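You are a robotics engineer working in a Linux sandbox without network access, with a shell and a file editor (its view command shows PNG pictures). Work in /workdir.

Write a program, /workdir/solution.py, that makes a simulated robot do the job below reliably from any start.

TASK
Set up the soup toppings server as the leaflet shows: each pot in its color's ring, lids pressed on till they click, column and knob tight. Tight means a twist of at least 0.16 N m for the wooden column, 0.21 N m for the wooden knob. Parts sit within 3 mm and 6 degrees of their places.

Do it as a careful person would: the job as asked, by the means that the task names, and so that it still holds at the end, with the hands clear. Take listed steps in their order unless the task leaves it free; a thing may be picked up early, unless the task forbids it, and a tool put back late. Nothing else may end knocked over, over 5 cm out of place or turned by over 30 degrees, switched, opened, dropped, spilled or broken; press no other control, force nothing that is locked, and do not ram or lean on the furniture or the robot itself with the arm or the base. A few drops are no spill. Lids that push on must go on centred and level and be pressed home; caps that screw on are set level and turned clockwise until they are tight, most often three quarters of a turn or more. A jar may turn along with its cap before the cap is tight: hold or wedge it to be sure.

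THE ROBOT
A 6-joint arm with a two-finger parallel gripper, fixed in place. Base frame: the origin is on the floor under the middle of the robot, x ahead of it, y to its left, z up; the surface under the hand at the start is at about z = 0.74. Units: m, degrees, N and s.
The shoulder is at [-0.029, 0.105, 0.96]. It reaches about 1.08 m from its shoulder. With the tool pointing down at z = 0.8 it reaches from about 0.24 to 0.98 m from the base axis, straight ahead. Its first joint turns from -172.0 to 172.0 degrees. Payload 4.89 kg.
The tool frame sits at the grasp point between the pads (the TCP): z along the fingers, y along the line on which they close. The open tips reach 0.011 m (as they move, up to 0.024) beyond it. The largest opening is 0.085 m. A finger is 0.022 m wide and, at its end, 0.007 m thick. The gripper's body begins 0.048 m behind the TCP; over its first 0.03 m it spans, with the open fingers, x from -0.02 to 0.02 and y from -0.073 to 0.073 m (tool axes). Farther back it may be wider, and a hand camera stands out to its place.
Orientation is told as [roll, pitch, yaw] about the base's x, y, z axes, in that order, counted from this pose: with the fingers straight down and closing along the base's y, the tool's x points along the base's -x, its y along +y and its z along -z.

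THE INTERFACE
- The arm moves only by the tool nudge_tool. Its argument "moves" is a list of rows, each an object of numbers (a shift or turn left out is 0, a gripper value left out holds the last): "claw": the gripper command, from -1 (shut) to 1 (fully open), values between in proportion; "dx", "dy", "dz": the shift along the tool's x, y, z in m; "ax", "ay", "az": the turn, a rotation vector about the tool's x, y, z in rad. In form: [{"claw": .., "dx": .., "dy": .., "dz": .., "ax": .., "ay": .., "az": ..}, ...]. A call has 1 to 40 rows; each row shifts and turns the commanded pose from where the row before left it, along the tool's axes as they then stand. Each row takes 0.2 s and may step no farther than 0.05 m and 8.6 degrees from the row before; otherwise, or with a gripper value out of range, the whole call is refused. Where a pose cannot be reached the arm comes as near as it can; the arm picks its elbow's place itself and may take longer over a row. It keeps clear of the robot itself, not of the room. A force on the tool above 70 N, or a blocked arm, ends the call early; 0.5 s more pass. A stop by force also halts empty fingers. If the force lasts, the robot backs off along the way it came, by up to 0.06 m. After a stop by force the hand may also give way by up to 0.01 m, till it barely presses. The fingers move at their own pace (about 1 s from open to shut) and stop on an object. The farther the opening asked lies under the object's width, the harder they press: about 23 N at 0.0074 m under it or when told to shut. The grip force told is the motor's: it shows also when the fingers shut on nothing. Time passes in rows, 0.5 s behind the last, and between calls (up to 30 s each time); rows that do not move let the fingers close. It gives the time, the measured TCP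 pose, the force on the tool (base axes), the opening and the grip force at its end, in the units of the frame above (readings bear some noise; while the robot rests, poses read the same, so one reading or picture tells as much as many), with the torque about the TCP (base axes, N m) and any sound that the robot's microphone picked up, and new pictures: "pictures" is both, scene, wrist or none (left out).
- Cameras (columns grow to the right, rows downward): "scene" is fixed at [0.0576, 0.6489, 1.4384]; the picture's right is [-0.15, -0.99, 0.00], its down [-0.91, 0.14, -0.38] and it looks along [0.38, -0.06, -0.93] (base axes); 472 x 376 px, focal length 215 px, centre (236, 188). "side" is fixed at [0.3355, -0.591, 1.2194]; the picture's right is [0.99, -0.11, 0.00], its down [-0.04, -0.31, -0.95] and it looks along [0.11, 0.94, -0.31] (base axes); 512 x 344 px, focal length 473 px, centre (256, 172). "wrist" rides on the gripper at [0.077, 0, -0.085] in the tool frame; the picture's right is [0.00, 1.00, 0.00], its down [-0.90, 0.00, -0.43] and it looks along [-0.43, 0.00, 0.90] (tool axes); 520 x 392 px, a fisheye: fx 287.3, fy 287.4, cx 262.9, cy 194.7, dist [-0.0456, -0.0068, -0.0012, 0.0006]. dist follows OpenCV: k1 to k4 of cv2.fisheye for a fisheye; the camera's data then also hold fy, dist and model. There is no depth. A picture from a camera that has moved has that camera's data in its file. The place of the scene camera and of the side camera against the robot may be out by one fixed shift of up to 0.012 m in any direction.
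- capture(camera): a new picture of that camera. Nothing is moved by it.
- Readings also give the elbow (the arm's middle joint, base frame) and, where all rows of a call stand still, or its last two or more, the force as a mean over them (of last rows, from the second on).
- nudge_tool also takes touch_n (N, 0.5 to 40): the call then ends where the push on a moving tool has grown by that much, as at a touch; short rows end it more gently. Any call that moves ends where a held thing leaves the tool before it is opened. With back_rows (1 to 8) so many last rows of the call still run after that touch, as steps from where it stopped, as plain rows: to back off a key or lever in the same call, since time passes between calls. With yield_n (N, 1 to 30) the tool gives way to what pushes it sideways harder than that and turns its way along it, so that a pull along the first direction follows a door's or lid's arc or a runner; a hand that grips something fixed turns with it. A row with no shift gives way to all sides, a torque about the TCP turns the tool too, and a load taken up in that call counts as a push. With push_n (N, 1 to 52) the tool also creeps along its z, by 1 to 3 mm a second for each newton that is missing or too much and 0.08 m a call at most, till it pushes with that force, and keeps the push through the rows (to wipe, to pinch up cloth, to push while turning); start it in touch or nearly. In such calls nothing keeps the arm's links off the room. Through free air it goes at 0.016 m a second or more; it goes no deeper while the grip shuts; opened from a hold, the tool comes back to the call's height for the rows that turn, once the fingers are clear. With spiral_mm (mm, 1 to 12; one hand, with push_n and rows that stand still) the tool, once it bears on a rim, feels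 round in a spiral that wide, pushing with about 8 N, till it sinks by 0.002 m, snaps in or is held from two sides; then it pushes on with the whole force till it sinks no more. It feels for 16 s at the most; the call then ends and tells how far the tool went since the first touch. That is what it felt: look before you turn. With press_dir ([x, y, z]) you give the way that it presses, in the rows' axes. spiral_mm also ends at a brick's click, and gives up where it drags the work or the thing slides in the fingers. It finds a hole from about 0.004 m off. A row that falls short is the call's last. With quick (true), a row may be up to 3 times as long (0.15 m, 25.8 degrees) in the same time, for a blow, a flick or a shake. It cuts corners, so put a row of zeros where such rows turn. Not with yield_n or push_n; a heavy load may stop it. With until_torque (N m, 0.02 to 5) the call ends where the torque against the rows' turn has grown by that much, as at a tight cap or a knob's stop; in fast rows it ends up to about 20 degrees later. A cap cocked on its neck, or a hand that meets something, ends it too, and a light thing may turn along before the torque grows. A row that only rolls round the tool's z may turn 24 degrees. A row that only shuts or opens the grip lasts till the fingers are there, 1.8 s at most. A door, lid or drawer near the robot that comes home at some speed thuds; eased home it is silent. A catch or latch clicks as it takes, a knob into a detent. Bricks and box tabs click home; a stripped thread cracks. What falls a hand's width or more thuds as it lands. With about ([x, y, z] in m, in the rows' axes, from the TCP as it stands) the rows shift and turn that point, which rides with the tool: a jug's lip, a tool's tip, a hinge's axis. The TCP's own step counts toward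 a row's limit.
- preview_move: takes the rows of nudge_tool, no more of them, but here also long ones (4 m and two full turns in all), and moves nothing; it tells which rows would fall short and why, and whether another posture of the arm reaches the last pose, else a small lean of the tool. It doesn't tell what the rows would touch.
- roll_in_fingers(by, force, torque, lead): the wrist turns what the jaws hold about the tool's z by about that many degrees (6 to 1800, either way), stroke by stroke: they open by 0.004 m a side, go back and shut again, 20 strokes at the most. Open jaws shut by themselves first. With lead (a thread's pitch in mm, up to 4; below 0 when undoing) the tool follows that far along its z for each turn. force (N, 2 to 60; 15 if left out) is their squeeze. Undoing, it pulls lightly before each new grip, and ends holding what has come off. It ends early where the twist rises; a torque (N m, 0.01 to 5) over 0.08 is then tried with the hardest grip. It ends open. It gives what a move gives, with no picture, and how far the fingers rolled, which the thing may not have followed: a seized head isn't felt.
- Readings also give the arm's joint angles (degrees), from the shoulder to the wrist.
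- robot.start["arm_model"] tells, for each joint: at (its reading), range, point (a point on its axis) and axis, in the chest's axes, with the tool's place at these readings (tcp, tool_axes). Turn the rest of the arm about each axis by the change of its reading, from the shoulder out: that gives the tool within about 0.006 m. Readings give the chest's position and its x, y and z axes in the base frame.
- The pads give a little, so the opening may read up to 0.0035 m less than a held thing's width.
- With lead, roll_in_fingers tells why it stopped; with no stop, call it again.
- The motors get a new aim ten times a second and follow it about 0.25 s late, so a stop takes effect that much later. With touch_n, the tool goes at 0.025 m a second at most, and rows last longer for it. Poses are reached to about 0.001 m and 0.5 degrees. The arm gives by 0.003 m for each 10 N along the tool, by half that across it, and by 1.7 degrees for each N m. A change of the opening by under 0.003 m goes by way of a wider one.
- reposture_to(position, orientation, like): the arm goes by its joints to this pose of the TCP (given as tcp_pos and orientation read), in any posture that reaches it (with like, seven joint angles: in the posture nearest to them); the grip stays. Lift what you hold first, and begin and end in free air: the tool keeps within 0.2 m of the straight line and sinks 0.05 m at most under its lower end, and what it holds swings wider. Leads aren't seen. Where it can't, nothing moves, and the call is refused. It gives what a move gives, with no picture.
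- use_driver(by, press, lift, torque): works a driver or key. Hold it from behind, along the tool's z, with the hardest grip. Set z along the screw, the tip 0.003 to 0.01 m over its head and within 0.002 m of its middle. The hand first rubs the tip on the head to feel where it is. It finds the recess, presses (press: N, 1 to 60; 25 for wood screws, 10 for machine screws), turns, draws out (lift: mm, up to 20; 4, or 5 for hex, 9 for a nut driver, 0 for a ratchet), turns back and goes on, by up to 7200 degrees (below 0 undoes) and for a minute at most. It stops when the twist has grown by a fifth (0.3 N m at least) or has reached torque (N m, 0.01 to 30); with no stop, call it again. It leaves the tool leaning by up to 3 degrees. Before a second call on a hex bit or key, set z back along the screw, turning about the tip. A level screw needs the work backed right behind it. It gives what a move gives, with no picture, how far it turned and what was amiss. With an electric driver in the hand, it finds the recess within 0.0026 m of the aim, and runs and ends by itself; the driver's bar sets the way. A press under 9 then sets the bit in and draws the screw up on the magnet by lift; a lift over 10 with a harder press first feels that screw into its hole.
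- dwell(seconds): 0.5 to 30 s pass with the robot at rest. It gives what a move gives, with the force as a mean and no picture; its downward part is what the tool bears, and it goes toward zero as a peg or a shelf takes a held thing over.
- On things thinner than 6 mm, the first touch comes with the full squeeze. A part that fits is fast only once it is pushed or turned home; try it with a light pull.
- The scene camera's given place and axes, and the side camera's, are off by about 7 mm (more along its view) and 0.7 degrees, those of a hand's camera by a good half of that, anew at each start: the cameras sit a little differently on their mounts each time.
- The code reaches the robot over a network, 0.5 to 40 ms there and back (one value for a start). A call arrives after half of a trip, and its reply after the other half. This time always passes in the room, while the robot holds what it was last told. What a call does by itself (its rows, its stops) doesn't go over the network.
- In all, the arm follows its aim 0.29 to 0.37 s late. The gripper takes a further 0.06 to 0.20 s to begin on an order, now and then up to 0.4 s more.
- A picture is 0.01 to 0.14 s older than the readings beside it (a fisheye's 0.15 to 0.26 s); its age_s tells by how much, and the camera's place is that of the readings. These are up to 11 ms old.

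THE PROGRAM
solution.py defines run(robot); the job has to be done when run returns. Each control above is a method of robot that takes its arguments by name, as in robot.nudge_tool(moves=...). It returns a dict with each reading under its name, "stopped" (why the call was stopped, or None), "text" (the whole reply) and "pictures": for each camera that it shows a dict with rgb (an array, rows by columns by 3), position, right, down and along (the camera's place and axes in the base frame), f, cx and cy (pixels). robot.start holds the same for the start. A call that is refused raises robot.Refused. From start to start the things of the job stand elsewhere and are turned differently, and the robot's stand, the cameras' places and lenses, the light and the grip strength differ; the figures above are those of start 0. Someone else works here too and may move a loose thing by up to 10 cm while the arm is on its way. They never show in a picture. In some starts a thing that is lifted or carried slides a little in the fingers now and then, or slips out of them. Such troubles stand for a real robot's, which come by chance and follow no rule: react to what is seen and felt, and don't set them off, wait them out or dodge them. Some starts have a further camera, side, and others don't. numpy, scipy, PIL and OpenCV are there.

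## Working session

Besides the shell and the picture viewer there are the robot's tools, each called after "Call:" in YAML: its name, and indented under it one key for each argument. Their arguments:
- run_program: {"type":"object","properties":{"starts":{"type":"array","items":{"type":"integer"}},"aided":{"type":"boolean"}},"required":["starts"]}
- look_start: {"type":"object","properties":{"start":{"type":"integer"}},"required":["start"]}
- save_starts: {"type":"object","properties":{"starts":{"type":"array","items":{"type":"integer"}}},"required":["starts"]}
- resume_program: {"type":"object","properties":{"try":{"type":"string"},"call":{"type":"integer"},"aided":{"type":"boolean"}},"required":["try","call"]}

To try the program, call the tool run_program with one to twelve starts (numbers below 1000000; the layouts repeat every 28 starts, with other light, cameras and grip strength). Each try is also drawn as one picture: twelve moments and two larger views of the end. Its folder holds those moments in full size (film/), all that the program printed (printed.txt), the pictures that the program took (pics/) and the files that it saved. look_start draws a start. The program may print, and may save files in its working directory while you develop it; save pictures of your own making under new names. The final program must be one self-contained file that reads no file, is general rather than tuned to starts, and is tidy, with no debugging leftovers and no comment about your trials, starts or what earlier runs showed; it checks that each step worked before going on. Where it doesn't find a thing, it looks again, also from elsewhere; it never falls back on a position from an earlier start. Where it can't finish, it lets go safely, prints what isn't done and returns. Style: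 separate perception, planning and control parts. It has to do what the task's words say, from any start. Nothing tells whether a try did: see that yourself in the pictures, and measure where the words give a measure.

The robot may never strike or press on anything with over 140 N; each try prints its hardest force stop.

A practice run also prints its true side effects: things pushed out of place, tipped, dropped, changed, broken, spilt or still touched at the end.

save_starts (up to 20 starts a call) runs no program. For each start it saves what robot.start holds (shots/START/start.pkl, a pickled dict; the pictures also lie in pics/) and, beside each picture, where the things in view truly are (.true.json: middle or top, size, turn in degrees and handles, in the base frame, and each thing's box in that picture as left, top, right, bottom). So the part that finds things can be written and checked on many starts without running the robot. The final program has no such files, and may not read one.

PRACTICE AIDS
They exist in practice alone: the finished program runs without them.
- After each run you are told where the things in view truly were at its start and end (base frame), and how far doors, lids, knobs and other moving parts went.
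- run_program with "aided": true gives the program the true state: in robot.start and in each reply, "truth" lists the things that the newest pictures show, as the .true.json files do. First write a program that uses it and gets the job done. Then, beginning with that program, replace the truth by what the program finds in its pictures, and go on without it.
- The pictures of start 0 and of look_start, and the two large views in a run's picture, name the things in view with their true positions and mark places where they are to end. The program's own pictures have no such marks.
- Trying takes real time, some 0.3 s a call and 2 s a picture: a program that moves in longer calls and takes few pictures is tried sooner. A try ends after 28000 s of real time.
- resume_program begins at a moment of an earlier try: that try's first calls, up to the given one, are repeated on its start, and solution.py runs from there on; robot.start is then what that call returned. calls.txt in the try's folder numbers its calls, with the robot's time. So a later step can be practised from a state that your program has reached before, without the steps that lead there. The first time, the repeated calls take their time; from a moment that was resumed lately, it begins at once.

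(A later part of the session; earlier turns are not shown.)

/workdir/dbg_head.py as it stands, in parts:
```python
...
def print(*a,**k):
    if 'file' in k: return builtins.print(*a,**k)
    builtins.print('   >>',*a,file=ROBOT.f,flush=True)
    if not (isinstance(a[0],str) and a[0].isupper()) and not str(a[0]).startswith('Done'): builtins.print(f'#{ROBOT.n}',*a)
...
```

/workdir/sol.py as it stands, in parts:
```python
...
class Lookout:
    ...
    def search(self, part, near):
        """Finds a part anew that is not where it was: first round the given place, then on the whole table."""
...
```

Call:
run_program:
  starts: [1,4,5,6,7,8,9,2,21,10,11,12]

```text
start 1: the program ran to its end; ended at 313 s after 142 calls; force stops 0; side effects: none; picture: runs/015_start1/film.png
truly, at the start (base frame, m): marble server middle [0.514, 0.511, 0.765], turned 132.0 degrees; cheese pot middle [0.228, 0.617, 0.772], turned -15.0 degrees; chives pot middle [0.313, 0.648, 0.772], turned -111.0 degrees; bacon pot middle [0.271, 0.493, 0.772], turned -96.0 degrees; croutons pot middle [0.197, 0.743, 0.772], turned -118.0 degrees; carrot pot middle [0.091, 0.497, 0.764], turned -139.0 degrees; onion pot middle [0.41, 0.874, 0.764], turned 163.0 degrees; topping spoon middle [0.29, 0.792, 0.806], turned -45.0 degrees; topping spoon middle [0.35, 0.732, 0.806], turned -45.0 degrees; topping spoon middle [0.41, 0.672, 0.806], turned -45.0 degrees; cracker dish middle [0.395, 0.257, 0.751], turned 29.0 degrees; pot lid middle [0.294, 0.32, 0.746], turned -156.0 degrees; pot lid middle [0.663, 0.263, 0.754], turned 160.0 degrees; pot lid middle [0.721, 0.131, 0.754], turned -60.0 degrees; pot lid middle [0.482, 0.162, 0.746], turned 6.0 degrees; pot lid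 middle [0.625, 0.01, 0.746], turned -21.0 degrees
truly, at the end (base frame, m): marble server middle [0.514, 0.511, 0.765], turned 132.0 degrees; cheese pot middle [0.466, 0.566, 0.786], turned 129.0 degrees; chives pot middle [0.313, 0.648, 0.772], turned -111.0 degrees; bacon pot middle [0.271, 0.493, 0.772], turned -96.0 degrees; croutons pot middle [0.197, 0.743, 0.772], turned -118.0 degrees; carrot pot middle [0.585, 0.527, 0.786], turned 132.0 degrees; onion pot middle [0.41, 0.874, 0.764], turned 163.0 degrees; topping spoon middle [0.29, 0.792, 0.806], turned -45.0 degrees; topping spoon middle [0.35, 0.732, 0.806], turned -45.0 degrees; topping spoon middle [0.41, 0.672, 0.806], turned -45.0 degrees; cracker dish middle [0.395, 0.257, 0.751], turned 29.0 degrees; pot lid middle [0.294, 0.32, 0.746], turned -156.0 degrees; pot lid middle [0.585, 0.527, 0.808], turned -178.0 degrees; pot lid middle [0.466, 0.566, 0.808], turned -17.0 degrees; pot lid middle [0.482, 0.162, 0.746], turned 6.0 degrees; pot lid middle [0.625, 0.01, 0.746], turned -21.0 degrees
cwd /workdir/runs/015_start1
calls 142 pics 37 cpu 90 wall 845

start 4: the program ran to its end; ended at 302 s after 132 calls; force stops 0; side effects: none; picture: runs/015_start4/film.png
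truly, at the start (base frame, m): marble server middle [0.46, 0.441, 0.765], turned 146.0 degrees; cheese pot middle [0.145, 0.369, 0.764], turned 2.0 degrees; chives pot middle [0.124, 0.578, 0.772], turned 47.0 degrees; bacon pot middle [-0.039, 0.546, 0.764], turned 58.0 degrees; croutons pot middle [0.416, 0.767, 0.764], turned 95.0 degrees; carrot pot middle [0.126, 0.811, 0.764], turned 24.0 degrees; onion pot middle [0.28, 0.241, 0.764], turned -96.0 degrees; topping spoon middle [0.254, 0.757, 0.806], turned -45.0 degrees; topping spoon middle [0.315, 0.697, 0.806], turned -45.0 degrees; topping spoon middle [0.375, 0.636, 0.806], turned -45.0 degrees; cracker dish middle [0.61, 0.186, 0.759], turned -88.0 degrees; pot lid middle [0.397, 0.222, 0.746], turned 123.0 degrees; pot lid middle [0.501, -0.01, 0.746], turned -93.0 degrees; pot lid middle [0.857, 0.147, 0.746], turned 149.0 degrees; pot lid middle [0.428, 0.13, 0.746], turned -150.0 degrees; pot lid middle [0.67, 0.009, 0.75], turned 57.0 degrees
truly, at the end (base frame, m): marble server middle [0.46, 0.441, 0.765], turned 146.0 degrees; cheese pot middle [0.145, 0.369, 0.764], turned 2.0 degrees; chives pot middle [0.124, 0.578, 0.772], turned 47.0 degrees; bacon pot middle [0.454, 0.368, 0.786], turned 145.0 degrees; croutons pot middle [0.521, 0.399, 0.786], turned 149.0 degrees; carrot pot middle [0.126, 0.811, 0.764], turned 24.0 degrees; onion pot middle [0.28, 0.241, 0.764], turned -96.0 degrees; topping spoon middle [0.254, 0.757, 0.806], turned -45.0 degrees; topping spoon middle [0.315, 0.697, 0.806], turned -45.0 degrees; topping spoon middle [0.375, 0.636, 0.806], turned -45.0 degrees; cracker dish middle [0.61, 0.186, 0.759], turned -88.0 degrees; pot lid middle [0.454, 0.368, 0.808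], turned 140.0 degrees; pot lid middle [0.521, 0.399, 0.808], turned -46.0 degrees; pot lid middle [0.857, 0.147, 0.746], turned 149.0 degrees; pot lid middle [0.428, 0.13, 0.746], turned -150.0 degrees; pot lid middle [0.67, 0.009, 0.75], turned 57.0 degrees
cwd /workdir/runs/015_start4
calls 132 pics 37 cpu 86 wall 800

start 5: the program ran to its end; ended at 364 s after 169 calls; force stops 0; side effects: none; picture: runs/015_start5/film.png
truly, at the start (base frame, m): marble server middle [0.507, 0.477, 0.765], turned 128.0 degrees; cheese pot middle [0.354, 0.333, 0.764], turned -68.0 degrees; chives pot middle [0.234, 0.907, 0.764], turned -2.0 degrees; bacon pot middle [0.329, 0.615, 0.772], turned 56.0 degrees; croutons pot middle [0.028, 0.593, 0.764], turned 142.0 degrees; carrot pot middle [0.174, 0.815, 0.764], turned -157.0 degrees; onion pot middle [0.118, 0.754, 0.764], turned -53.0 degrees; topping spoon middle [0.29, 0.792, 0.806], turned -45.0 degrees; topping spoon middle [0.35, 0.732, 0.806], turned -45.0 degrees; topping spoon middle [0.41, 0.672, 0.806], turned -45.0 degrees; cracker dish middle [0.696, 0.35, 0.759], turned -45.0 degrees; pot lid middle [0.451, 0.217, 0.746], turned -17.0 degrees; pot lid middle [0.801, 0.093, 0.746], turned -47.0 degrees; pot lid middle [0.894, 0.169, 0.746], turned 10.0 degrees; pot lid middle [0.568, 0.245, 0.754], turned -127.0 degrees; pot lid middle [0.521, 0.123, 0.746], turned 15.0 degrees
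truly, at the end (base frame, m): marble server middle [0.507, 0.477, 0.765], turned 128.0 degrees; cheese pot middle [0.462, 0.536, 0.786], turned 128.0 degrees; chives pot middle [0.234, 0.907, 0.764], turned -2.0 degrees; bacon pot middle [0.48, 0.411, 0.786], turned 127.0 degrees; croutons pot middle [0.028, 0.593, 0.764], turned 142.0 degrees; carrot pot middle [0.174, 0.815, 0.764], turned -157.0 degrees; onion pot middle [0.118, 0.754, 0.764], turned -53.0 degrees; topping spoon middle [0.29, 0.792, 0.806], turned -45.0 degrees; topping spoon middle [0.35, 0.732, 0.806], turned -45.0 degrees; topping spoon middle [0.41, 0.672, 0.806], turned -45.0 degrees; cracker dish middle [0.696, 0.35, 0.759], turned -45.0 degrees; pot lid middle [0.451, 0.217, 0.746], turned -17.0 degrees; pot lid middle [0.801, 0.093, 0.746], turned -47.0 degrees; pot lid middle [0.462, 0.536, 0.808], turned 45.0 degrees; pot lid middle [0.48, 0.411, 0.808], turned -108.0 degrees; pot lid middle [0.521, 0.123, 0.746], turned 15.0 degrees
cwd /workdir/runs/015_start5
#39 The yellow pot is not where it was; looking for it.
calls 169 pics 46 cpu 92 wall 842

start 6: the program ran to its end; ended at 294 s after 138 calls; force stops 0; side effects: none; picture: runs/015_start6/film.png
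truly, at the start (base frame, m): marble server middle [0.466, 0.591, 0.765], turned -129.0 degrees; cheese pot middle [0.233, 0.649, 0.772], turned -62.0 degrees; chives pot middle [0.215, 0.516, 0.764], turned -96.0 degrees; bacon pot middle [0.097, 0.736, 0.772], turned -81.0 degrees; croutons pot middle [0.338, 0.734, 0.772], turned 82.0 degrees; carrot pot middle [0.375, 0.907, 0.764], turned 15.0 degrees; onion pot middle [0.163, 0.989, 0.764], turned 134.0 degrees; topping spoon middle [0.254, 0.898, 0.806], turned -45.0 degrees; topping spoon middle [0.314, 0.838, 0.806], turned -45.0 degrees; topping spoon middle [0.375, 0.778, 0.806], turned -45.0 degrees; cracker dish middle [0.635, 0.486, 0.759], turned -139.0 degrees; pot lid middle [0.406, 0.373, 0.746], turned -62.0 degrees; pot lid middle [0.68, 0.124, 0.746], turned 145.0 degrees; pot lid middle [0.622, 0.266, 0.754], turned -64.0 degrees; pot lid middle [0.468, 0.265, 0.746], turned -35.0 degrees; pot lid middle [0.301, 0.405, 0.746], turned 114.0 degrees
truly, at the end (base frame, m): marble server middle [0.466, 0.591, 0.765], turned -129.0 degrees; cheese pot middle [0.233, 0.649, 0.772], turned -62.0 degrees; chives pot middle [0.492, 0.523, 0.786], turned -129.0 degrees; bacon pot middle [0.538, 0.58, 0.786], turned -130.0 degrees; croutons pot middle [0.338, 0.734, 0.772], turned 82.0 degrees; carrot pot middle [0.375, 0.907, 0.764], turned 15.0 degrees; onion pot middle [0.163, 0.989, 0.764], turned 134.0 degrees; topping spoon middle [0.254, 0.898, 0.806], turned -45.0 degrees; topping spoon middle [0.314, 0.838, 0.806], turned -45.0 degrees; topping spoon middle [0.375, 0.778, 0.806], turned -45.0 degrees; cracker dish middle [0.635, 0.486, 0.759], turned -139.0 degrees; pot lid middle [0.406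, 0.373, 0.746], turned -62.0 degrees; pot lid middle [0.538, 0.58, 0.808], turned -174.0 degrees; pot lid middle [0.622, 0.266, 0.754], turned -64.0 degrees; pot lid middle [0.468, 0.265, 0.746], turned -35.0 degrees; pot lid middle [0.301, 0.405, 0.746], turned 114.0 degrees
cwd /workdir/runs/015_start6
calls 138 pics 37 cpu 85 wall 790

start 7: the program ran to its end; ended at 411 s after 206 calls; force stops 0; side effects: none; picture: runs/015_start7/film.png
truly, at the start (base frame, m): marble server middle [0.412, 0.505, 0.765], turned -43.0 degrees; cheese pot middle [0.1, 0.825, 0.769], turned 10.0 degrees; chives pot middle [0.054, 0.701, 0.772], turned -41.0 degrees; bacon pot middle [0.199, 0.424, 0.764], turned 106.0 degrees; croutons pot middle [0.177, 0.709, 0.772], turned -70.0 degrees; carrot pot middle [0.342, 0.891, 0.764], turned 60.0 degrees; onion pot middle [-0.078, 0.681, 0.764], turned 49.0 degrees; topping spoon middle [0.219, 0.863, 0.806], turned -45.0 degrees; topping spoon middle [0.279, 0.803, 0.806], turned -45.0 degrees; topping spoon middle [0.339, 0.743, 0.806], turned -45.0 degrees; cracker dish middle [0.654, 0.456, 0.759], turned -10.0 degrees; pot lid middle [0.36, 0.25, 0.746], turned -42.0 degrees; pot lid middle [0.685, 0.093, 0.746], turned 102.0 degrees; pot lid middle [0.555, 0.078, 0.746], turned 25.0 degrees; pot lid middle [0.559, 0.345, 0.754], turned -132.0 degrees; pot lid middle [0.314, 0.337, 0.746], turned 63.0 degrees
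truly, at the end (base frame, m): marble server middle [0.412, 0.505, 0.765], turned -43.0 degrees; cheese pot middle [0.1, 0.825, 0.769], turned 10.0 degrees; chives pot middle [0.054, 0.701, 0.772], turned -41.0 degrees; bacon pot middle [0.199, 0.424, 0.764], turned 106.0 degrees; croutons pot middle [0.177, 0.709, 0.772], turned -70.0 degrees; carrot pot middle [0.342, 0.891, 0.764], turned 60.0 degrees; onion pot middle [-0.078, 0.681, 0.764], turned 49.0 degrees; topping spoon middle [0.219, 0.863, 0.806], turned -45.0 degrees; topping spoon middle [0.279, 0.803, 0.806], turned -45.0 degrees; topping spoon middle [0.339, 0.743, 0.806], turned -45.0 degrees; cracker dish middle [0.412, 0.506, 0.878], turned 6.0 degrees; pot lid middle [0.36, 0.25, 0.746], turned -42.0 degrees; pot lid middle [0.685, 0.093, 0.746], turned 102.0 degrees; pot lid middle [0.555, 0.078, 0.746], turned 25.0 degrees; pot lid middle [0.559, 0.345, 0.754], turned -132.0 degrees; pot lid middle [0.314, 0.337, 0.746], turned 63.0 degrees
cwd /workdir/runs/015_start7
#133 The dish does not sit right; taking it again.
#137 The dish is not where it was; looking for it.
#205 Stopped: the dish is not to be seen. Not done: the dish, the knob.
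calls 206 pics 63 cpu 104 wall 975

start 8: the program ran to its end; ended at 323 s after 176 calls; force stops 0; side effects: none; picture: runs/015_start8/film.png
truly, at the start (base frame, m): marble server middle [0.464, 0.424, 0.765], turned -31.0 degrees; cheese pot middle [0.179, 0.68, 0.772], turned 114.0 degrees; chives pot middle [0.063, 0.742, 0.764], turned -71.0 degrees; bacon pot middle [0.243, 0.342, 0.764], turned -14.0 degrees; croutons pot middle [0.257, 0.611, 0.772], turned -97.0 degrees; carrot pot middle [0.243, 0.835, 0.768], turned -105.0 degrees; onion pot middle [0.377, 0.791, 0.764], turned 84.0 degrees; topping spoon middle [0.254, 0.757, 0.806], turned -45.0 degrees; topping spoon middle [0.315, 0.697, 0.806], turned -45.0 degrees; topping spoon middle [0.375, 0.636, 0.806], turned -45.0 degrees; cracker dish middle [0.698, 0.32, 0.759], turned 132.0 degrees; pot lid middle [0.623, 0.06, 0.754], turned -49.0 degrees; pot lid middle [0.319, 0.235, 0.746], turned -171.0 degrees; pot lid middle [0.742, 0.028, 0.746], turned -19.0 degrees; pot lid middle [0.58, 0.259, 0.754], turned -45.0 degrees; pot lid middle [0.69, 0.136, 0.754], turned -175.0 degrees
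truly, at the end (base frame, m): marble server middle [0.463, 0.424, 0.765], turned -31.0 degrees; cheese pot middle [0.179, 0.68, 0.772], turned 114.0 degrees; chives pot middle [0.063, 0.742, 0.764], turned -71.0 degrees; bacon pot middle [0.243, 0.342, 0.764], turned -14.0 degrees; croutons pot middle [0.257, 0.611, 0.772], turned -97.0 degrees; carrot pot middle [0.243, 0.835, 0.768], turned -105.0 degrees; onion pot middle [0.377, 0.791, 0.764], turned 84.0 degrees; topping spoon middle [0.254, 0.757, 0.806], turned -45.0 degrees; topping spoon middle [0.315, 0.697, 0.806], turned -45.0 degrees; topping spoon middle [0.375, 0.636, 0.806], turned -45.0 degrees; cracker dish middle [0.463, 0.424, 0.878], turned 153.0 degrees; pot lid middle [0.623, 0.06, 0.754], turned -49.0 degrees; pot lid middle [0.319, 0.235, 0.746], turned -171.0 degrees; pot lid middle [0.742, 0.028, 0.746], turned -19.0 degrees; pot lid middle [0.58, 0.259, 0.754], turned -45.0 degrees; pot lid middle [0.69, 0.136, 0.754], turned -175.0 degrees
cwd /workdir/runs/015_start8
#163 The dish does not sit right; taking it again.
#167 The dish is not where it was; looking for it.
#175 Stopped: the dish cannot be gripped where it is. Not done: the dish, the knob.
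calls 176 pics 35 cpu 76 wall 768

start 9: the program ran to its end; ended at 467 s after 240 calls; force stops 0; side effects: none; picture: runs/015_start9/film.png
truly, at the start (base frame, m): marble server middle [0.427, 0.593, 0.765], turned -45.0 degrees; cheese pot middle [0.218, 0.857, 0.772], turned 72.0 degrees; chives pot middle [0.327, 0.74, 0.772], turned -33.0 degrees; bacon pot middle [0.253, 0.531, 0.764], turned -52.0 degrees; croutons pot middle [0.115, 0.883, 0.772], turned 62.0 degrees; carrot pot middle [0.359, 0.959, 0.764], turned 33.0 degrees; onion pot middle [0.174, 0.778, 0.772], turned 92.0 degrees; topping spoon middle [0.219, 0.933, 0.806], turned -45.0 degrees; topping spoon middle [0.279, 0.873, 0.806], turned -45.0 degrees; topping spoon middle [0.339, 0.813, 0.806], turned -45.0 degrees; cracker dish middle [0.804, 0.535, 0.751], turned -63.0 degrees; pot lid middle [0.499, 0.396, 0.754], turned 56.0 degrees; pot lid middle [0.56, 0.279, 0.754], turned 80.0 degrees; pot lid middle [0.809, 0.362, 0.751], turned 19.0 degrees; pot lid middle [0.648, 0.349, 0.754], turned -50.0 degrees; pot lid middle [0.408, 0.257, 0.746], turned 104.0 degrees
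truly, at the end (base frame, m): marble server middle [0.427, 0.593, 0.765], turned -45.0 degrees; cheese pot middle [0.218, 0.857, 0.772], turned 72.0 degrees; chives pot middle [0.327, 0.74, 0.772], turned -33.0 degrees; bacon pot middle [0.253, 0.531, 0.764], turned -52.0 degrees; croutons pot middle [0.115, 0.883, 0.772], turned 62.0 degrees; carrot pot middle [0.359, 0.959, 0.764], turned 33.0 degrees; onion pot middle [0.174, 0.778, 0.772], turned 92.0 degrees; topping spoon middle [0.219, 0.933, 0.806], turned -45.0 degrees; topping spoon middle [0.279, 0.873, 0.806], turned -45.0 degrees; topping spoon middle [0.339, 0.813, 0.806], turned -45.0 degrees; cracker dish middle [0.428, 0.593, 0.878], turned -47.0 degrees; pot lid middle [0.499, 0.396, 0.754], turned 56.0 degrees; pot lid middle [0.56, 0.279, 0.754], turned 80.0 degrees; pot lid middle [0.809, 0.362, 0.751], turned 19.0 degrees; pot lid middle [0.648, 0.349, 0.754], turned -50.0 degrees; pot lid middle [0.408, 0.257, 0.746], turned 104.0 degrees
cwd /workdir/runs/015_start9
#167 The dish does not sit right; taking it again.
#171 The dish is not where it was; looking for it.
#239 Stopped: the dish is not to be seen. Not done: the dish, the knob.
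calls 240 pics 64 cpu 106 wall 957

start 2: the program ran to its end; ended at 416 s after 254 calls; force stops 0; side effects: none; picture: runs/015_start2/film.png
truly, at the start (base frame, m): marble server middle [0.509, 0.487, 0.765], turned -144.0 degrees; cheese pot middle [0.169, 0.859, 0.764], turned 53.0 degrees; chives pot middle [0.121, 0.465, 0.764], turned 111.0 degrees; bacon pot middle [0.26, 0.711, 0.772], turned -72.0 degrees; croutons pot middle [0.088, 0.734, 0.764], turned 75.0 degrees; carrot pot middle [0.27, 0.334, 0.764], turned -73.0 degrees; onion pot middle [0.297, 0.58, 0.772], turned 19.0 degrees; topping spoon middle [0.29, 0.792, 0.806], turned -45.0 degrees; topping spoon middle [0.35, 0.732, 0.806], turned -45.0 degrees; topping spoon middle [0.41, 0.672, 0.806], turned -45.0 degrees; cracker dish middle [0.355, 0.253, 0.751], turned 21.0 degrees; pot lid middle [0.662, 0.211, 0.754], turned 143.0 degrees; pot lid middle [0.894, 0.379, 0.746], turned 99.0 degrees; pot lid middle [0.842, 0.11, 0.746], turned 153.0 degrees; pot lid middle [0.606, 0.116, 0.751], turned -165.0 degrees; pot lid middle [0.638, -0.001, 0.746], turned 106.0 degrees
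truly, at the end (base frame, m): marble server middle [0.508, 0.486, 0.765], turned -145.0 degrees; cheese pot middle [0.169, 0.859, 0.764], turned 53.0 degrees; chives pot middle [0.121, 0.465, 0.764], turned 111.0 degrees; bacon pot middle [0.26, 0.711, 0.772], turned -72.0 degrees; croutons pot middle [0.088, 0.734, 0.764], turned 75.0 degrees; carrot pot middle [0.27, 0.334, 0.764], turned -73.0 degrees; onion pot middle [0.297, 0.58, 0.772], turned 19.0 degrees; topping spoon middle [0.29, 0.792, 0.806], turned -45.0 degrees; topping spoon middle [0.35, 0.732, 0.806], turned -45.0 degrees; topping spoon middle [0.41, 0.672, 0.806], turned -45.0 degrees; cracker dish middle [0.508, 0.486, 0.878], turned 57.0 degrees; pot lid middle [0.662, 0.211, 0.754], turned 143.0 degrees; pot lid middle [0.894, 0.379, 0.746], turned 99.0 degrees; pot lid middle [0.842, 0.11, 0.746], turned 153.0 degrees; pot lid middle [0.606, 0.116, 0.751], turned -165.0 degrees; pot lid middle [0.638, -0.001, 0.746], turned 106.0 degrees
cwd /workdir/runs/015_start2
#241 The dish does not sit right; taking it again.
#245 The dish is not where it was; looking for it.
#253 Stopped: the dish cannot be gripped where it is. Not done: the dish, the knob.
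calls 254 pics 34 cpu 85 wall 986

start 21: the program ran to its end; ended at 880 s after 545 calls; force stops 0; side effects: none; picture: runs/015_start21/film.png
truly, at the start (base frame, m): marble server middle [0.582, 0.516, 0.765], turned -43.0 degrees; cheese pot middle [0.568, 0.824, 0.764], turned 73.0 degrees; chives pot middle [0.31, 0.846, 0.764], turned 35.0 degrees; bacon pot middle [0.372, 0.683, 0.772], turned -118.0 degrees; croutons pot middle [0.4, 0.445, 0.764], turned -107.0 degrees; carrot pot middle [0.52, 0.924, 0.764], turned 44.0 degrees; onion pot middle [0.307, 0.421, 0.764], turned -129.0 degrees; topping spoon middle [0.396, 0.827, 0.806], turned -45.0 degrees; topping spoon middle [0.456, 0.767, 0.806], turned -45.0 degrees; topping spoon middle [0.516, 0.707, 0.806], turned -45.0 degrees; cracker dish middle [0.767, 0.384, 0.759], turned -21.0 degrees; pot lid middle [0.464, 0.384, 0.746], turned -47.0 degrees; pot lid middle [0.709, 0.223, 0.754], turned 30.0 degrees; pot lid middle [0.774, 0.131, 0.754], turned -158.0 degrees; pot lid middle [0.611, 0.275, 0.751], turned 87.0 degrees; pot lid middle [0.951, 0.189, 0.746], turned -152.0 degrees
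truly, at the end (base frame, m): marble server middle [0.582, 0.516, 0.765], turned -43.0 degrees; cheese pot middle [0.568, 0.824, 0.764], turned 73.0 degrees; chives pot middle [0.31, 0.846, 0.764], turned 35.0 degrees; bacon pot middle [0.372, 0.683, 0.772], turned -118.0 degrees; croutons pot middle [0.4, 0.445, 0.764], turned -107.0 degrees; carrot pot middle [0.52, 0.924, 0.764], turned 44.0 degrees; onion pot middle [0.307, 0.421, 0.764], turned -129.0 degrees; topping spoon middle [0.396, 0.827, 0.806], turned -45.0 degrees; topping spoon middle [0.456, 0.767, 0.806], turned -45.0 degrees; topping spoon middle [0.516, 0.707, 0.806], turned -45.0 degrees; cracker dish middle [0.582, 0.517, 0.878], turned -4.0 degrees; pot lid middle [0.464, 0.384, 0.746], turned -47.0 degrees; pot lid middle [0.709, 0.223, 0.754], turned 30.0 degrees; pot lid middle [0.774, 0.131, 0.754], turned -158.0 degrees; pot lid middle [0.611, 0.275, 0.751], turned 87.0 degrees; pot lid middle [0.951, 0.189, 0.746], turned -152.0 degrees
cwd /workdir/runs/015_start21
#196 The dish does not sit right; taking it again.
#263 The dish does not sit right; taking it again.
#403 The dish does not sit right; taking it again.
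#437 The dish does not sit right; taking it again.
#467 The dish does not sit right; taking it again.
#476 The dish slipped out of the fingers; looking for it.
#544 Stopped: the dish is not to be seen. Not done: the dish, the knob.
calls 545 pics 88 cpu 147 wall 1443

start 10: the program ran to its end; ended at 242 s after 149 calls; force stops 0; side effects: none; picture: runs/015_start10/film.png
truly, at the start (base frame, m): marble server middle [0.417, 0.419, 0.765], turned 52.0 degrees; cheese pot middle [0.138, 0.786, 0.764], turned -165.0 degrees; chives pot middle [0.495, 0.906, 0.764], turned -116.0 degrees; bacon pot middle [0.163, 0.53, 0.764], turned -111.0 degrees; croutons pot middle [0.327, 0.626, 0.772], turned 145.0 degrees; carrot pot middle [0.206, 0.835, 0.764], turned -145.0 degrees; onion pot middle [0.341, 0.943, 0.764], turned 154.0 degrees; topping spoon middle [0.325, 0.827, 0.806], turned -45.0 degrees; topping spoon middle [0.385, 0.767, 0.806], turned -45.0 degrees; topping spoon middle [0.445, 0.707, 0.806], turned -45.0 degrees; cracker dish middle [0.795, 0.085, 0.751], turned -146.0 degrees; pot lid middle [0.532, 0.569, 0.746], turned 174.0 degrees; pot lid middle [0.692, 0.173, 0.754], turned -127.0 degrees; pot lid middle [0.482, 0.215, 0.746], turned 124.0 degrees; pot lid middle [0.682, 0.526, 0.746], turned 127.0 degrees; pot lid middle [0.594, 0.138, 0.746], turned 155.0 degrees
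truly, at the end (base frame, m): marble server middle [0.417, 0.419, 0.765], turned 52.0 degrees; cheese pot middle [0.138, 0.786, 0.764], turned -165.0 degrees; chives pot middle [0.495, 0.906, 0.764], turned -116.0 degrees; bacon pot middle [0.163, 0.53, 0.764], turned -111.0 degrees; croutons pot middle [0.327, 0.626, 0.772], turned 145.0 degrees; carrot pot middle [0.206, 0.835, 0.764], turned -145.0 degrees; onion pot middle [0.341, 0.943, 0.764], turned 154.0 degrees; topping spoon middle [0.376, 0.542, 0.745], turned -63.0 degrees; topping spoon middle [0.385, 0.767, 0.806], turned -45.0 degrees; topping spoon middle [0.445, 0.707, 0.806], turned -45.0 degrees; cracker dish middle [0.795, 0.085, 0.751], turned -146.0 degrees; pot lid middle [0.532, 0.569, 0.746], turned 174.0 degrees; pot lid middle [0.692, 0.173, 0.754], turned -127.0 degrees; pot lid middle [0.482, 0.215, 0.746], turned 124.0 degrees; pot lid middle [0.682, 0.526, 0.746], turned 127.0 degrees; pot lid middle [0.594, 0.138, 0.746], turned 155.0 degrees
cwd /workdir/runs/015_start10
#145 Stopped: the spoon does not go into its place. Not done: the spoons in their sockets.
calls 149 pics 23 cpu 48 wall 714

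start 11: the program ran to its end; ended at 328 s after 199 calls; force stops 0; side effects: none; picture: runs/015_start11/film.png
truly, at the start (base frame, m): marble server middle [0.519, 0.505, 0.765], turned -46.0 degrees; cheese pot middle [0.174, 0.502, 0.764], turned 139.0 degrees; chives pot middle [0.083, 0.763, 0.764], turned -87.0 degrees; bacon pot middle [0.359, 0.372, 0.764], turned 174.0 degrees; croutons pot middle [0.365, 0.59, 0.772], turned 96.0 degrees; carrot pot middle [0.324, 0.955, 0.764], turned 17.0 degrees; onion pot middle [0.215, 0.666, 0.772], turned -63.0 degrees; topping spoon middle [0.325, 0.827, 0.806], turned -45.0 degrees; topping spoon middle [0.385, 0.767, 0.806], turned -45.0 degrees; topping spoon middle [0.445, 0.707, 0.806], turned -45.0 degrees; cracker dish middle [0.747, 0.432, 0.759], turned 63.0 degrees; pot lid middle [0.677, 0.334, 0.754], turned 60.0 degrees; pot lid middle [0.466, 0.267, 0.746], turned -98.0 degrees; pot lid middle [0.672, 0.011, 0.746], turned 10.0 degrees; pot lid middle [0.916, 0.291, 0.751], turned -138.0 degrees; pot lid middle [0.814, 0.2, 0.754], turned -165.0 degrees
truly, at the end (base frame, m): marble server middle [0.519, 0.505, 0.765], turned -46.0 degrees; cheese pot middle [0.174, 0.502, 0.764], turned 139.0 degrees; chives pot middle [0.083, 0.763, 0.764], turned -87.0 degrees; bacon pot middle [0.359, 0.372, 0.764], turned 174.0 degrees; croutons pot middle [0.365, 0.59, 0.772], turned 96.0 degrees; carrot pot middle [0.324, 0.955, 0.764], turned 17.0 degrees; onion pot middle [0.215, 0.666, 0.772], turned -63.0 degrees; topping spoon middle [0.59, 0.573, 0.82], turned -34.0 degrees; topping spoon middle [0.425, 0.533, 0.82], turned -61.0 degrees; topping spoon middle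 [0.542, 0.41, 0.82], turned -21.0 degrees; cracker dish middle [0.747, 0.432, 0.759], turned 63.0 degrees; pot lid middle [0.677, 0.334, 0.754], turned 60.0 degrees; pot lid middle [0.466, 0.267, 0.746], turned -98.0 degrees; pot lid middle [0.672, 0.011, 0.746], turned 10.0 degrees; pot lid middle [0.916, 0.291, 0.751], turned -138.0 degrees; pot lid middle [0.814, 0.2, 0.754], turned -165.0 degrees
cwd /workdir/runs/015_start11
#194 Stopped: the spoon does not go into its place. Not done: the spoons in their sockets.
calls 199 pics 31 cpu 57 wall 816

start 12: the program ran to its end; ended at 224 s after 117 calls; force stops 0; side effects: none; picture: runs/015_start12/film.png
truly, at the start (base frame, m): marble server middle [0.356, 0.531, 0.765], turned -50.0 degrees; cheese pot middle [-0.061, 0.533, 0.764], turned 175.0 degrees; chives pot middle [0.165, 0.755, 0.772], turned 10.0 degrees; bacon pot middle [0.039, 0.58, 0.764], turned -145.0 degrees; croutons pot middle [0.12, 0.676, 0.772], turned 62.0 degrees; carrot pot middle [0.288, 0.851, 0.764], turned 64.0 degrees; onion pot middle [-0.106, 0.783, 0.764], turned -60.0 degrees; topping spoon middle [0.148, 0.863, 0.806], turned -45.0 degrees; topping spoon middle [0.209, 0.803, 0.806], turned -45.0 degrees; topping spoon middle [0.269, 0.742, 0.806], turned -45.0 degrees; cracker dish middle [0.555, 0.421, 0.759], turned -45.0 degrees; pot lid middle [0.402, 0.331, 0.754], turned -39.0 degrees; pot lid middle [0.151, 0.415, 0.746], turned -160.0 degrees; pot lid middle [0.723, 0.358, 0.751], turned -92.0 degrees; pot lid middle [0.302, 0.285, 0.746], turned -100.0 degrees; pot lid middle [0.497, 0.091, 0.746], turned -98.0 degrees
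truly, at the end (base frame, m): marble server middle [0.356, 0.531, 0.765], turned -50.0 degrees; cheese pot middle [-0.061, 0.533, 0.764], turned 175.0 degrees; chives pot middle [0.165, 0.755, 0.772], turned 10.0 degrees; bacon pot middle [0.039, 0.58, 0.764], turned -145.0 degrees; croutons pot middle [0.12, 0.676, 0.772], turned 62.0 degrees; carrot pot middle [0.288, 0.851, 0.764], turned 64.0 degrees; onion pot middle [-0.106, 0.783, 0.764], turned -60.0 degrees; topping spoon middle [0.264, 0.565, 0.82], turned -34.0 degrees; topping spoon middle [0.431, 0.594, 0.82], turned -65.0 degrees; topping spoon middle [0.373, 0.434, 0.82], turned -34.0 degrees; cracker dish middle [0.555, 0.421, 0.759], turned -45.0 degrees; pot lid middle [0.402, 0.331, 0.754], turned -39.0 degrees; pot lid middle [0.151, 0.415, 0.746], turned -160.0 degrees; pot lid middle [0.723, 0.358, 0.751], turned -92.0 degrees; pot lid middle [0.302, 0.285, 0.746], turned -100.0 degrees; pot lid middle [0.497, 0.091, 0.746], turned -98.0 degrees
cwd /workdir/runs/015_start12
calls 117 pics 30 cpu 56 wall 715
```

```bash
cd /workdir; cat > tr.sh <<'E'
#!/bin/bash
# tr.sh run_start from to : compact trace
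awk -v a=$2 -v b=$3 '/^#/{n=substr($1,2)+0} n>=a&&n<=b' runs/$1/trace.txt | sed -E "s/ t[0-9.]+ W[0-9]+ / /; s/[a-z_]+>([a-z_]+>[a-z_]+>[a-z_]+) /\1 /; s/, /,/g; s/\{'([a-z_]+)': ([0-9.]+)\}/\1=\2/; s/stopped in row/row/; s/ +/ /g; s/>move//; s/ r[0-9]+ / /" | cut -c1-${4:-190}
E
chmod +x tr.sh; python3 - <<'E'
import re,numpy as np
for r in ['015_start1','015_start7']:
    L=[l for l in open(f'runs/{r}/trace.txt') if l[0]=='#']
    t=np.array([[float(re.search(r' t([\d.]+)',l)[1]),float(re.search(r' W(\d+)',l)[1]),'PIC' in l] for l in L])
    d=np.diff(t[:,:2],axis=0); A=np.c_[d[:,0],t[1:,2],np.ones(len(d))]
    print(r,t[0],np.linalg.lstsq(A,d[:,1],rcond=None)[0])
E
for s in 1 4 5 6; do echo == $s; grep -E '>> (LABEL|SEATED lid|HOLD lid|A lid)|snap' runs/015_start$s/trace.txt | cut -c1-60,100-200 | sed -E 's/ +/ /g'; done
```

```text
015_start1 [1.7 4.  0. ] [ 5.4034385   6.46437289 -7.65767275]
015_start7 [1.8 5.  0. ] [ 4.66291189  5.47687116 -6.25678117]
== 1
 >> LABEL orange pot 1.5 24.4 3 [ 0.5 0.9 -0. ]
 >> HOLD lid [-2.7 -0. 3.3] 1.2 m0.59
#96 t200.6 W689 install>set_in>sink>slide r4 {'touch_n': 12.-87.8] F[0.2, -2.9, 0.5] T[-0.1, 0.02, -0.02] w0.0583 stopped in row 4: touch snap
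 >> SEATED lid [-1. -0.7 -3.5] 0.0 0.65
 >> LABEL yellow pot -1.6 25.1 3 [ 0.6 -0.6 -0. ]
 >> HOLD lid [-2.7 0.2 3.8] 1.8 m0.59
#138 t304.2 W835 install>set_in>sink>slide r4 {'touch_n': 12 -87.7] F[-1.1, -3.8, 11.0] T[-0.09, 0.12, -0.02] w0.0575 snap
 >> SEATED lid [ 0.1 0.8 -2.7] 0.0 0.67
== 4
 >> LABEL red pot -0.9 25.8 3 [-0.6 1.3 -0. ]
 >> HOLD lid [-0.8 0. 1.3] 0.0 m0.56
#82 t188.6 W654 set_in>insert>sink>slide r8 {'touch_n': 3.0}74.3] F[-0.2, -1.2, -0.1] T[0.01, -0.02, -0.01] w0.0567 stopped in row 8: touch snap
 >> SEATED lid [-1.1 0.1 -2.3] 0.0 0.69
 >> LABEL blue pot 3.3 30.5 3 [-0.5 0.3 -0. ]
 >> HOLD lid [-0.9 0. 1.3] 0.0 m0.56
#128 t293.7 W792 set_in>insert>sink>slide r8 {'touch_n': 3.0174.0] F[-0.1, 0.0, 0.5] T[-0.01, -0.04, 0.0] w0.0577 stopped in row 8: touch snap
 >> SEATED lid [-0.5 -0.6 -2.9] 0.0 0.72
== 5
 >> LABEL yellow pot 3.6 27.1 3 [-0.7 0.5 -0. ]
 >> LABEL yellow pot -0.1 26.2 3 [-1.2 0.5 -0. ]
 >> HOLD lid [-2.9 0.1 4.2] 1.5 m0.53
#113 t251.3 W678 install>set_in>sink>slide r4 {'touch_n': 12 -92.1] F[0.2, -2.6, 6.6] T[0.01, -0.03, 0.03] w0.0571 snap
 >> SEATED lid [ 0.8 0. -2.5] 0.0 0.66
 >> LABEL red pot -1.6 22.3 3 [ 0.4 1.2 -0. ]
 >> HOLD lid [-0.9 0. 1.2] 0.0 m0.55
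#165 t355.2 W834 set_in>insert>sink>slide r7 {'touch_n': 3.0-91.8] F[-0.7, -1.2, -0.2] T[-0.02, 0.02, 0.0] w0.0571 stopped in row 7: touch snap
 >> SEATED lid [ 0.1 -0.3 -3.4] 0.0 0.7
== 6
 >> LABEL red pot -0.2 26.8 3 [ 0. 0.4 -0. ]
 >> HOLD lid [-0.7 0. 1.2] 0.0 m0.62
#85 t186.2 W653 set_in>insert>sink>slide r8 {'touch_n': 3.0}9.3] F[1.4, -0.4, 0.4] T[-0.02, -0.03, -0.02] w0.0565 stopped in row 8: touch snap
 >> SEATED lid [-0.2 -0.4 -2.4] 0.0 0.73
 >> LABEL green pot 0.6 27.6 3 [-0. -0.2 -0. ]
 >> HOLD lid [-0.7 0. 1.3] 0.0 m0.61
#134 t284.8 W782 set_in>insert>sink>slide r8 {'touch_n': 3.0-99.5] F[0.4, -0.7, -0.8] T[0.0, -0.02, -0.06] w0.0586 stopped in row 8: touch snap
 >> SEATED lid [ 0.2 -0.4 -2.7] 0.0 0.77
```

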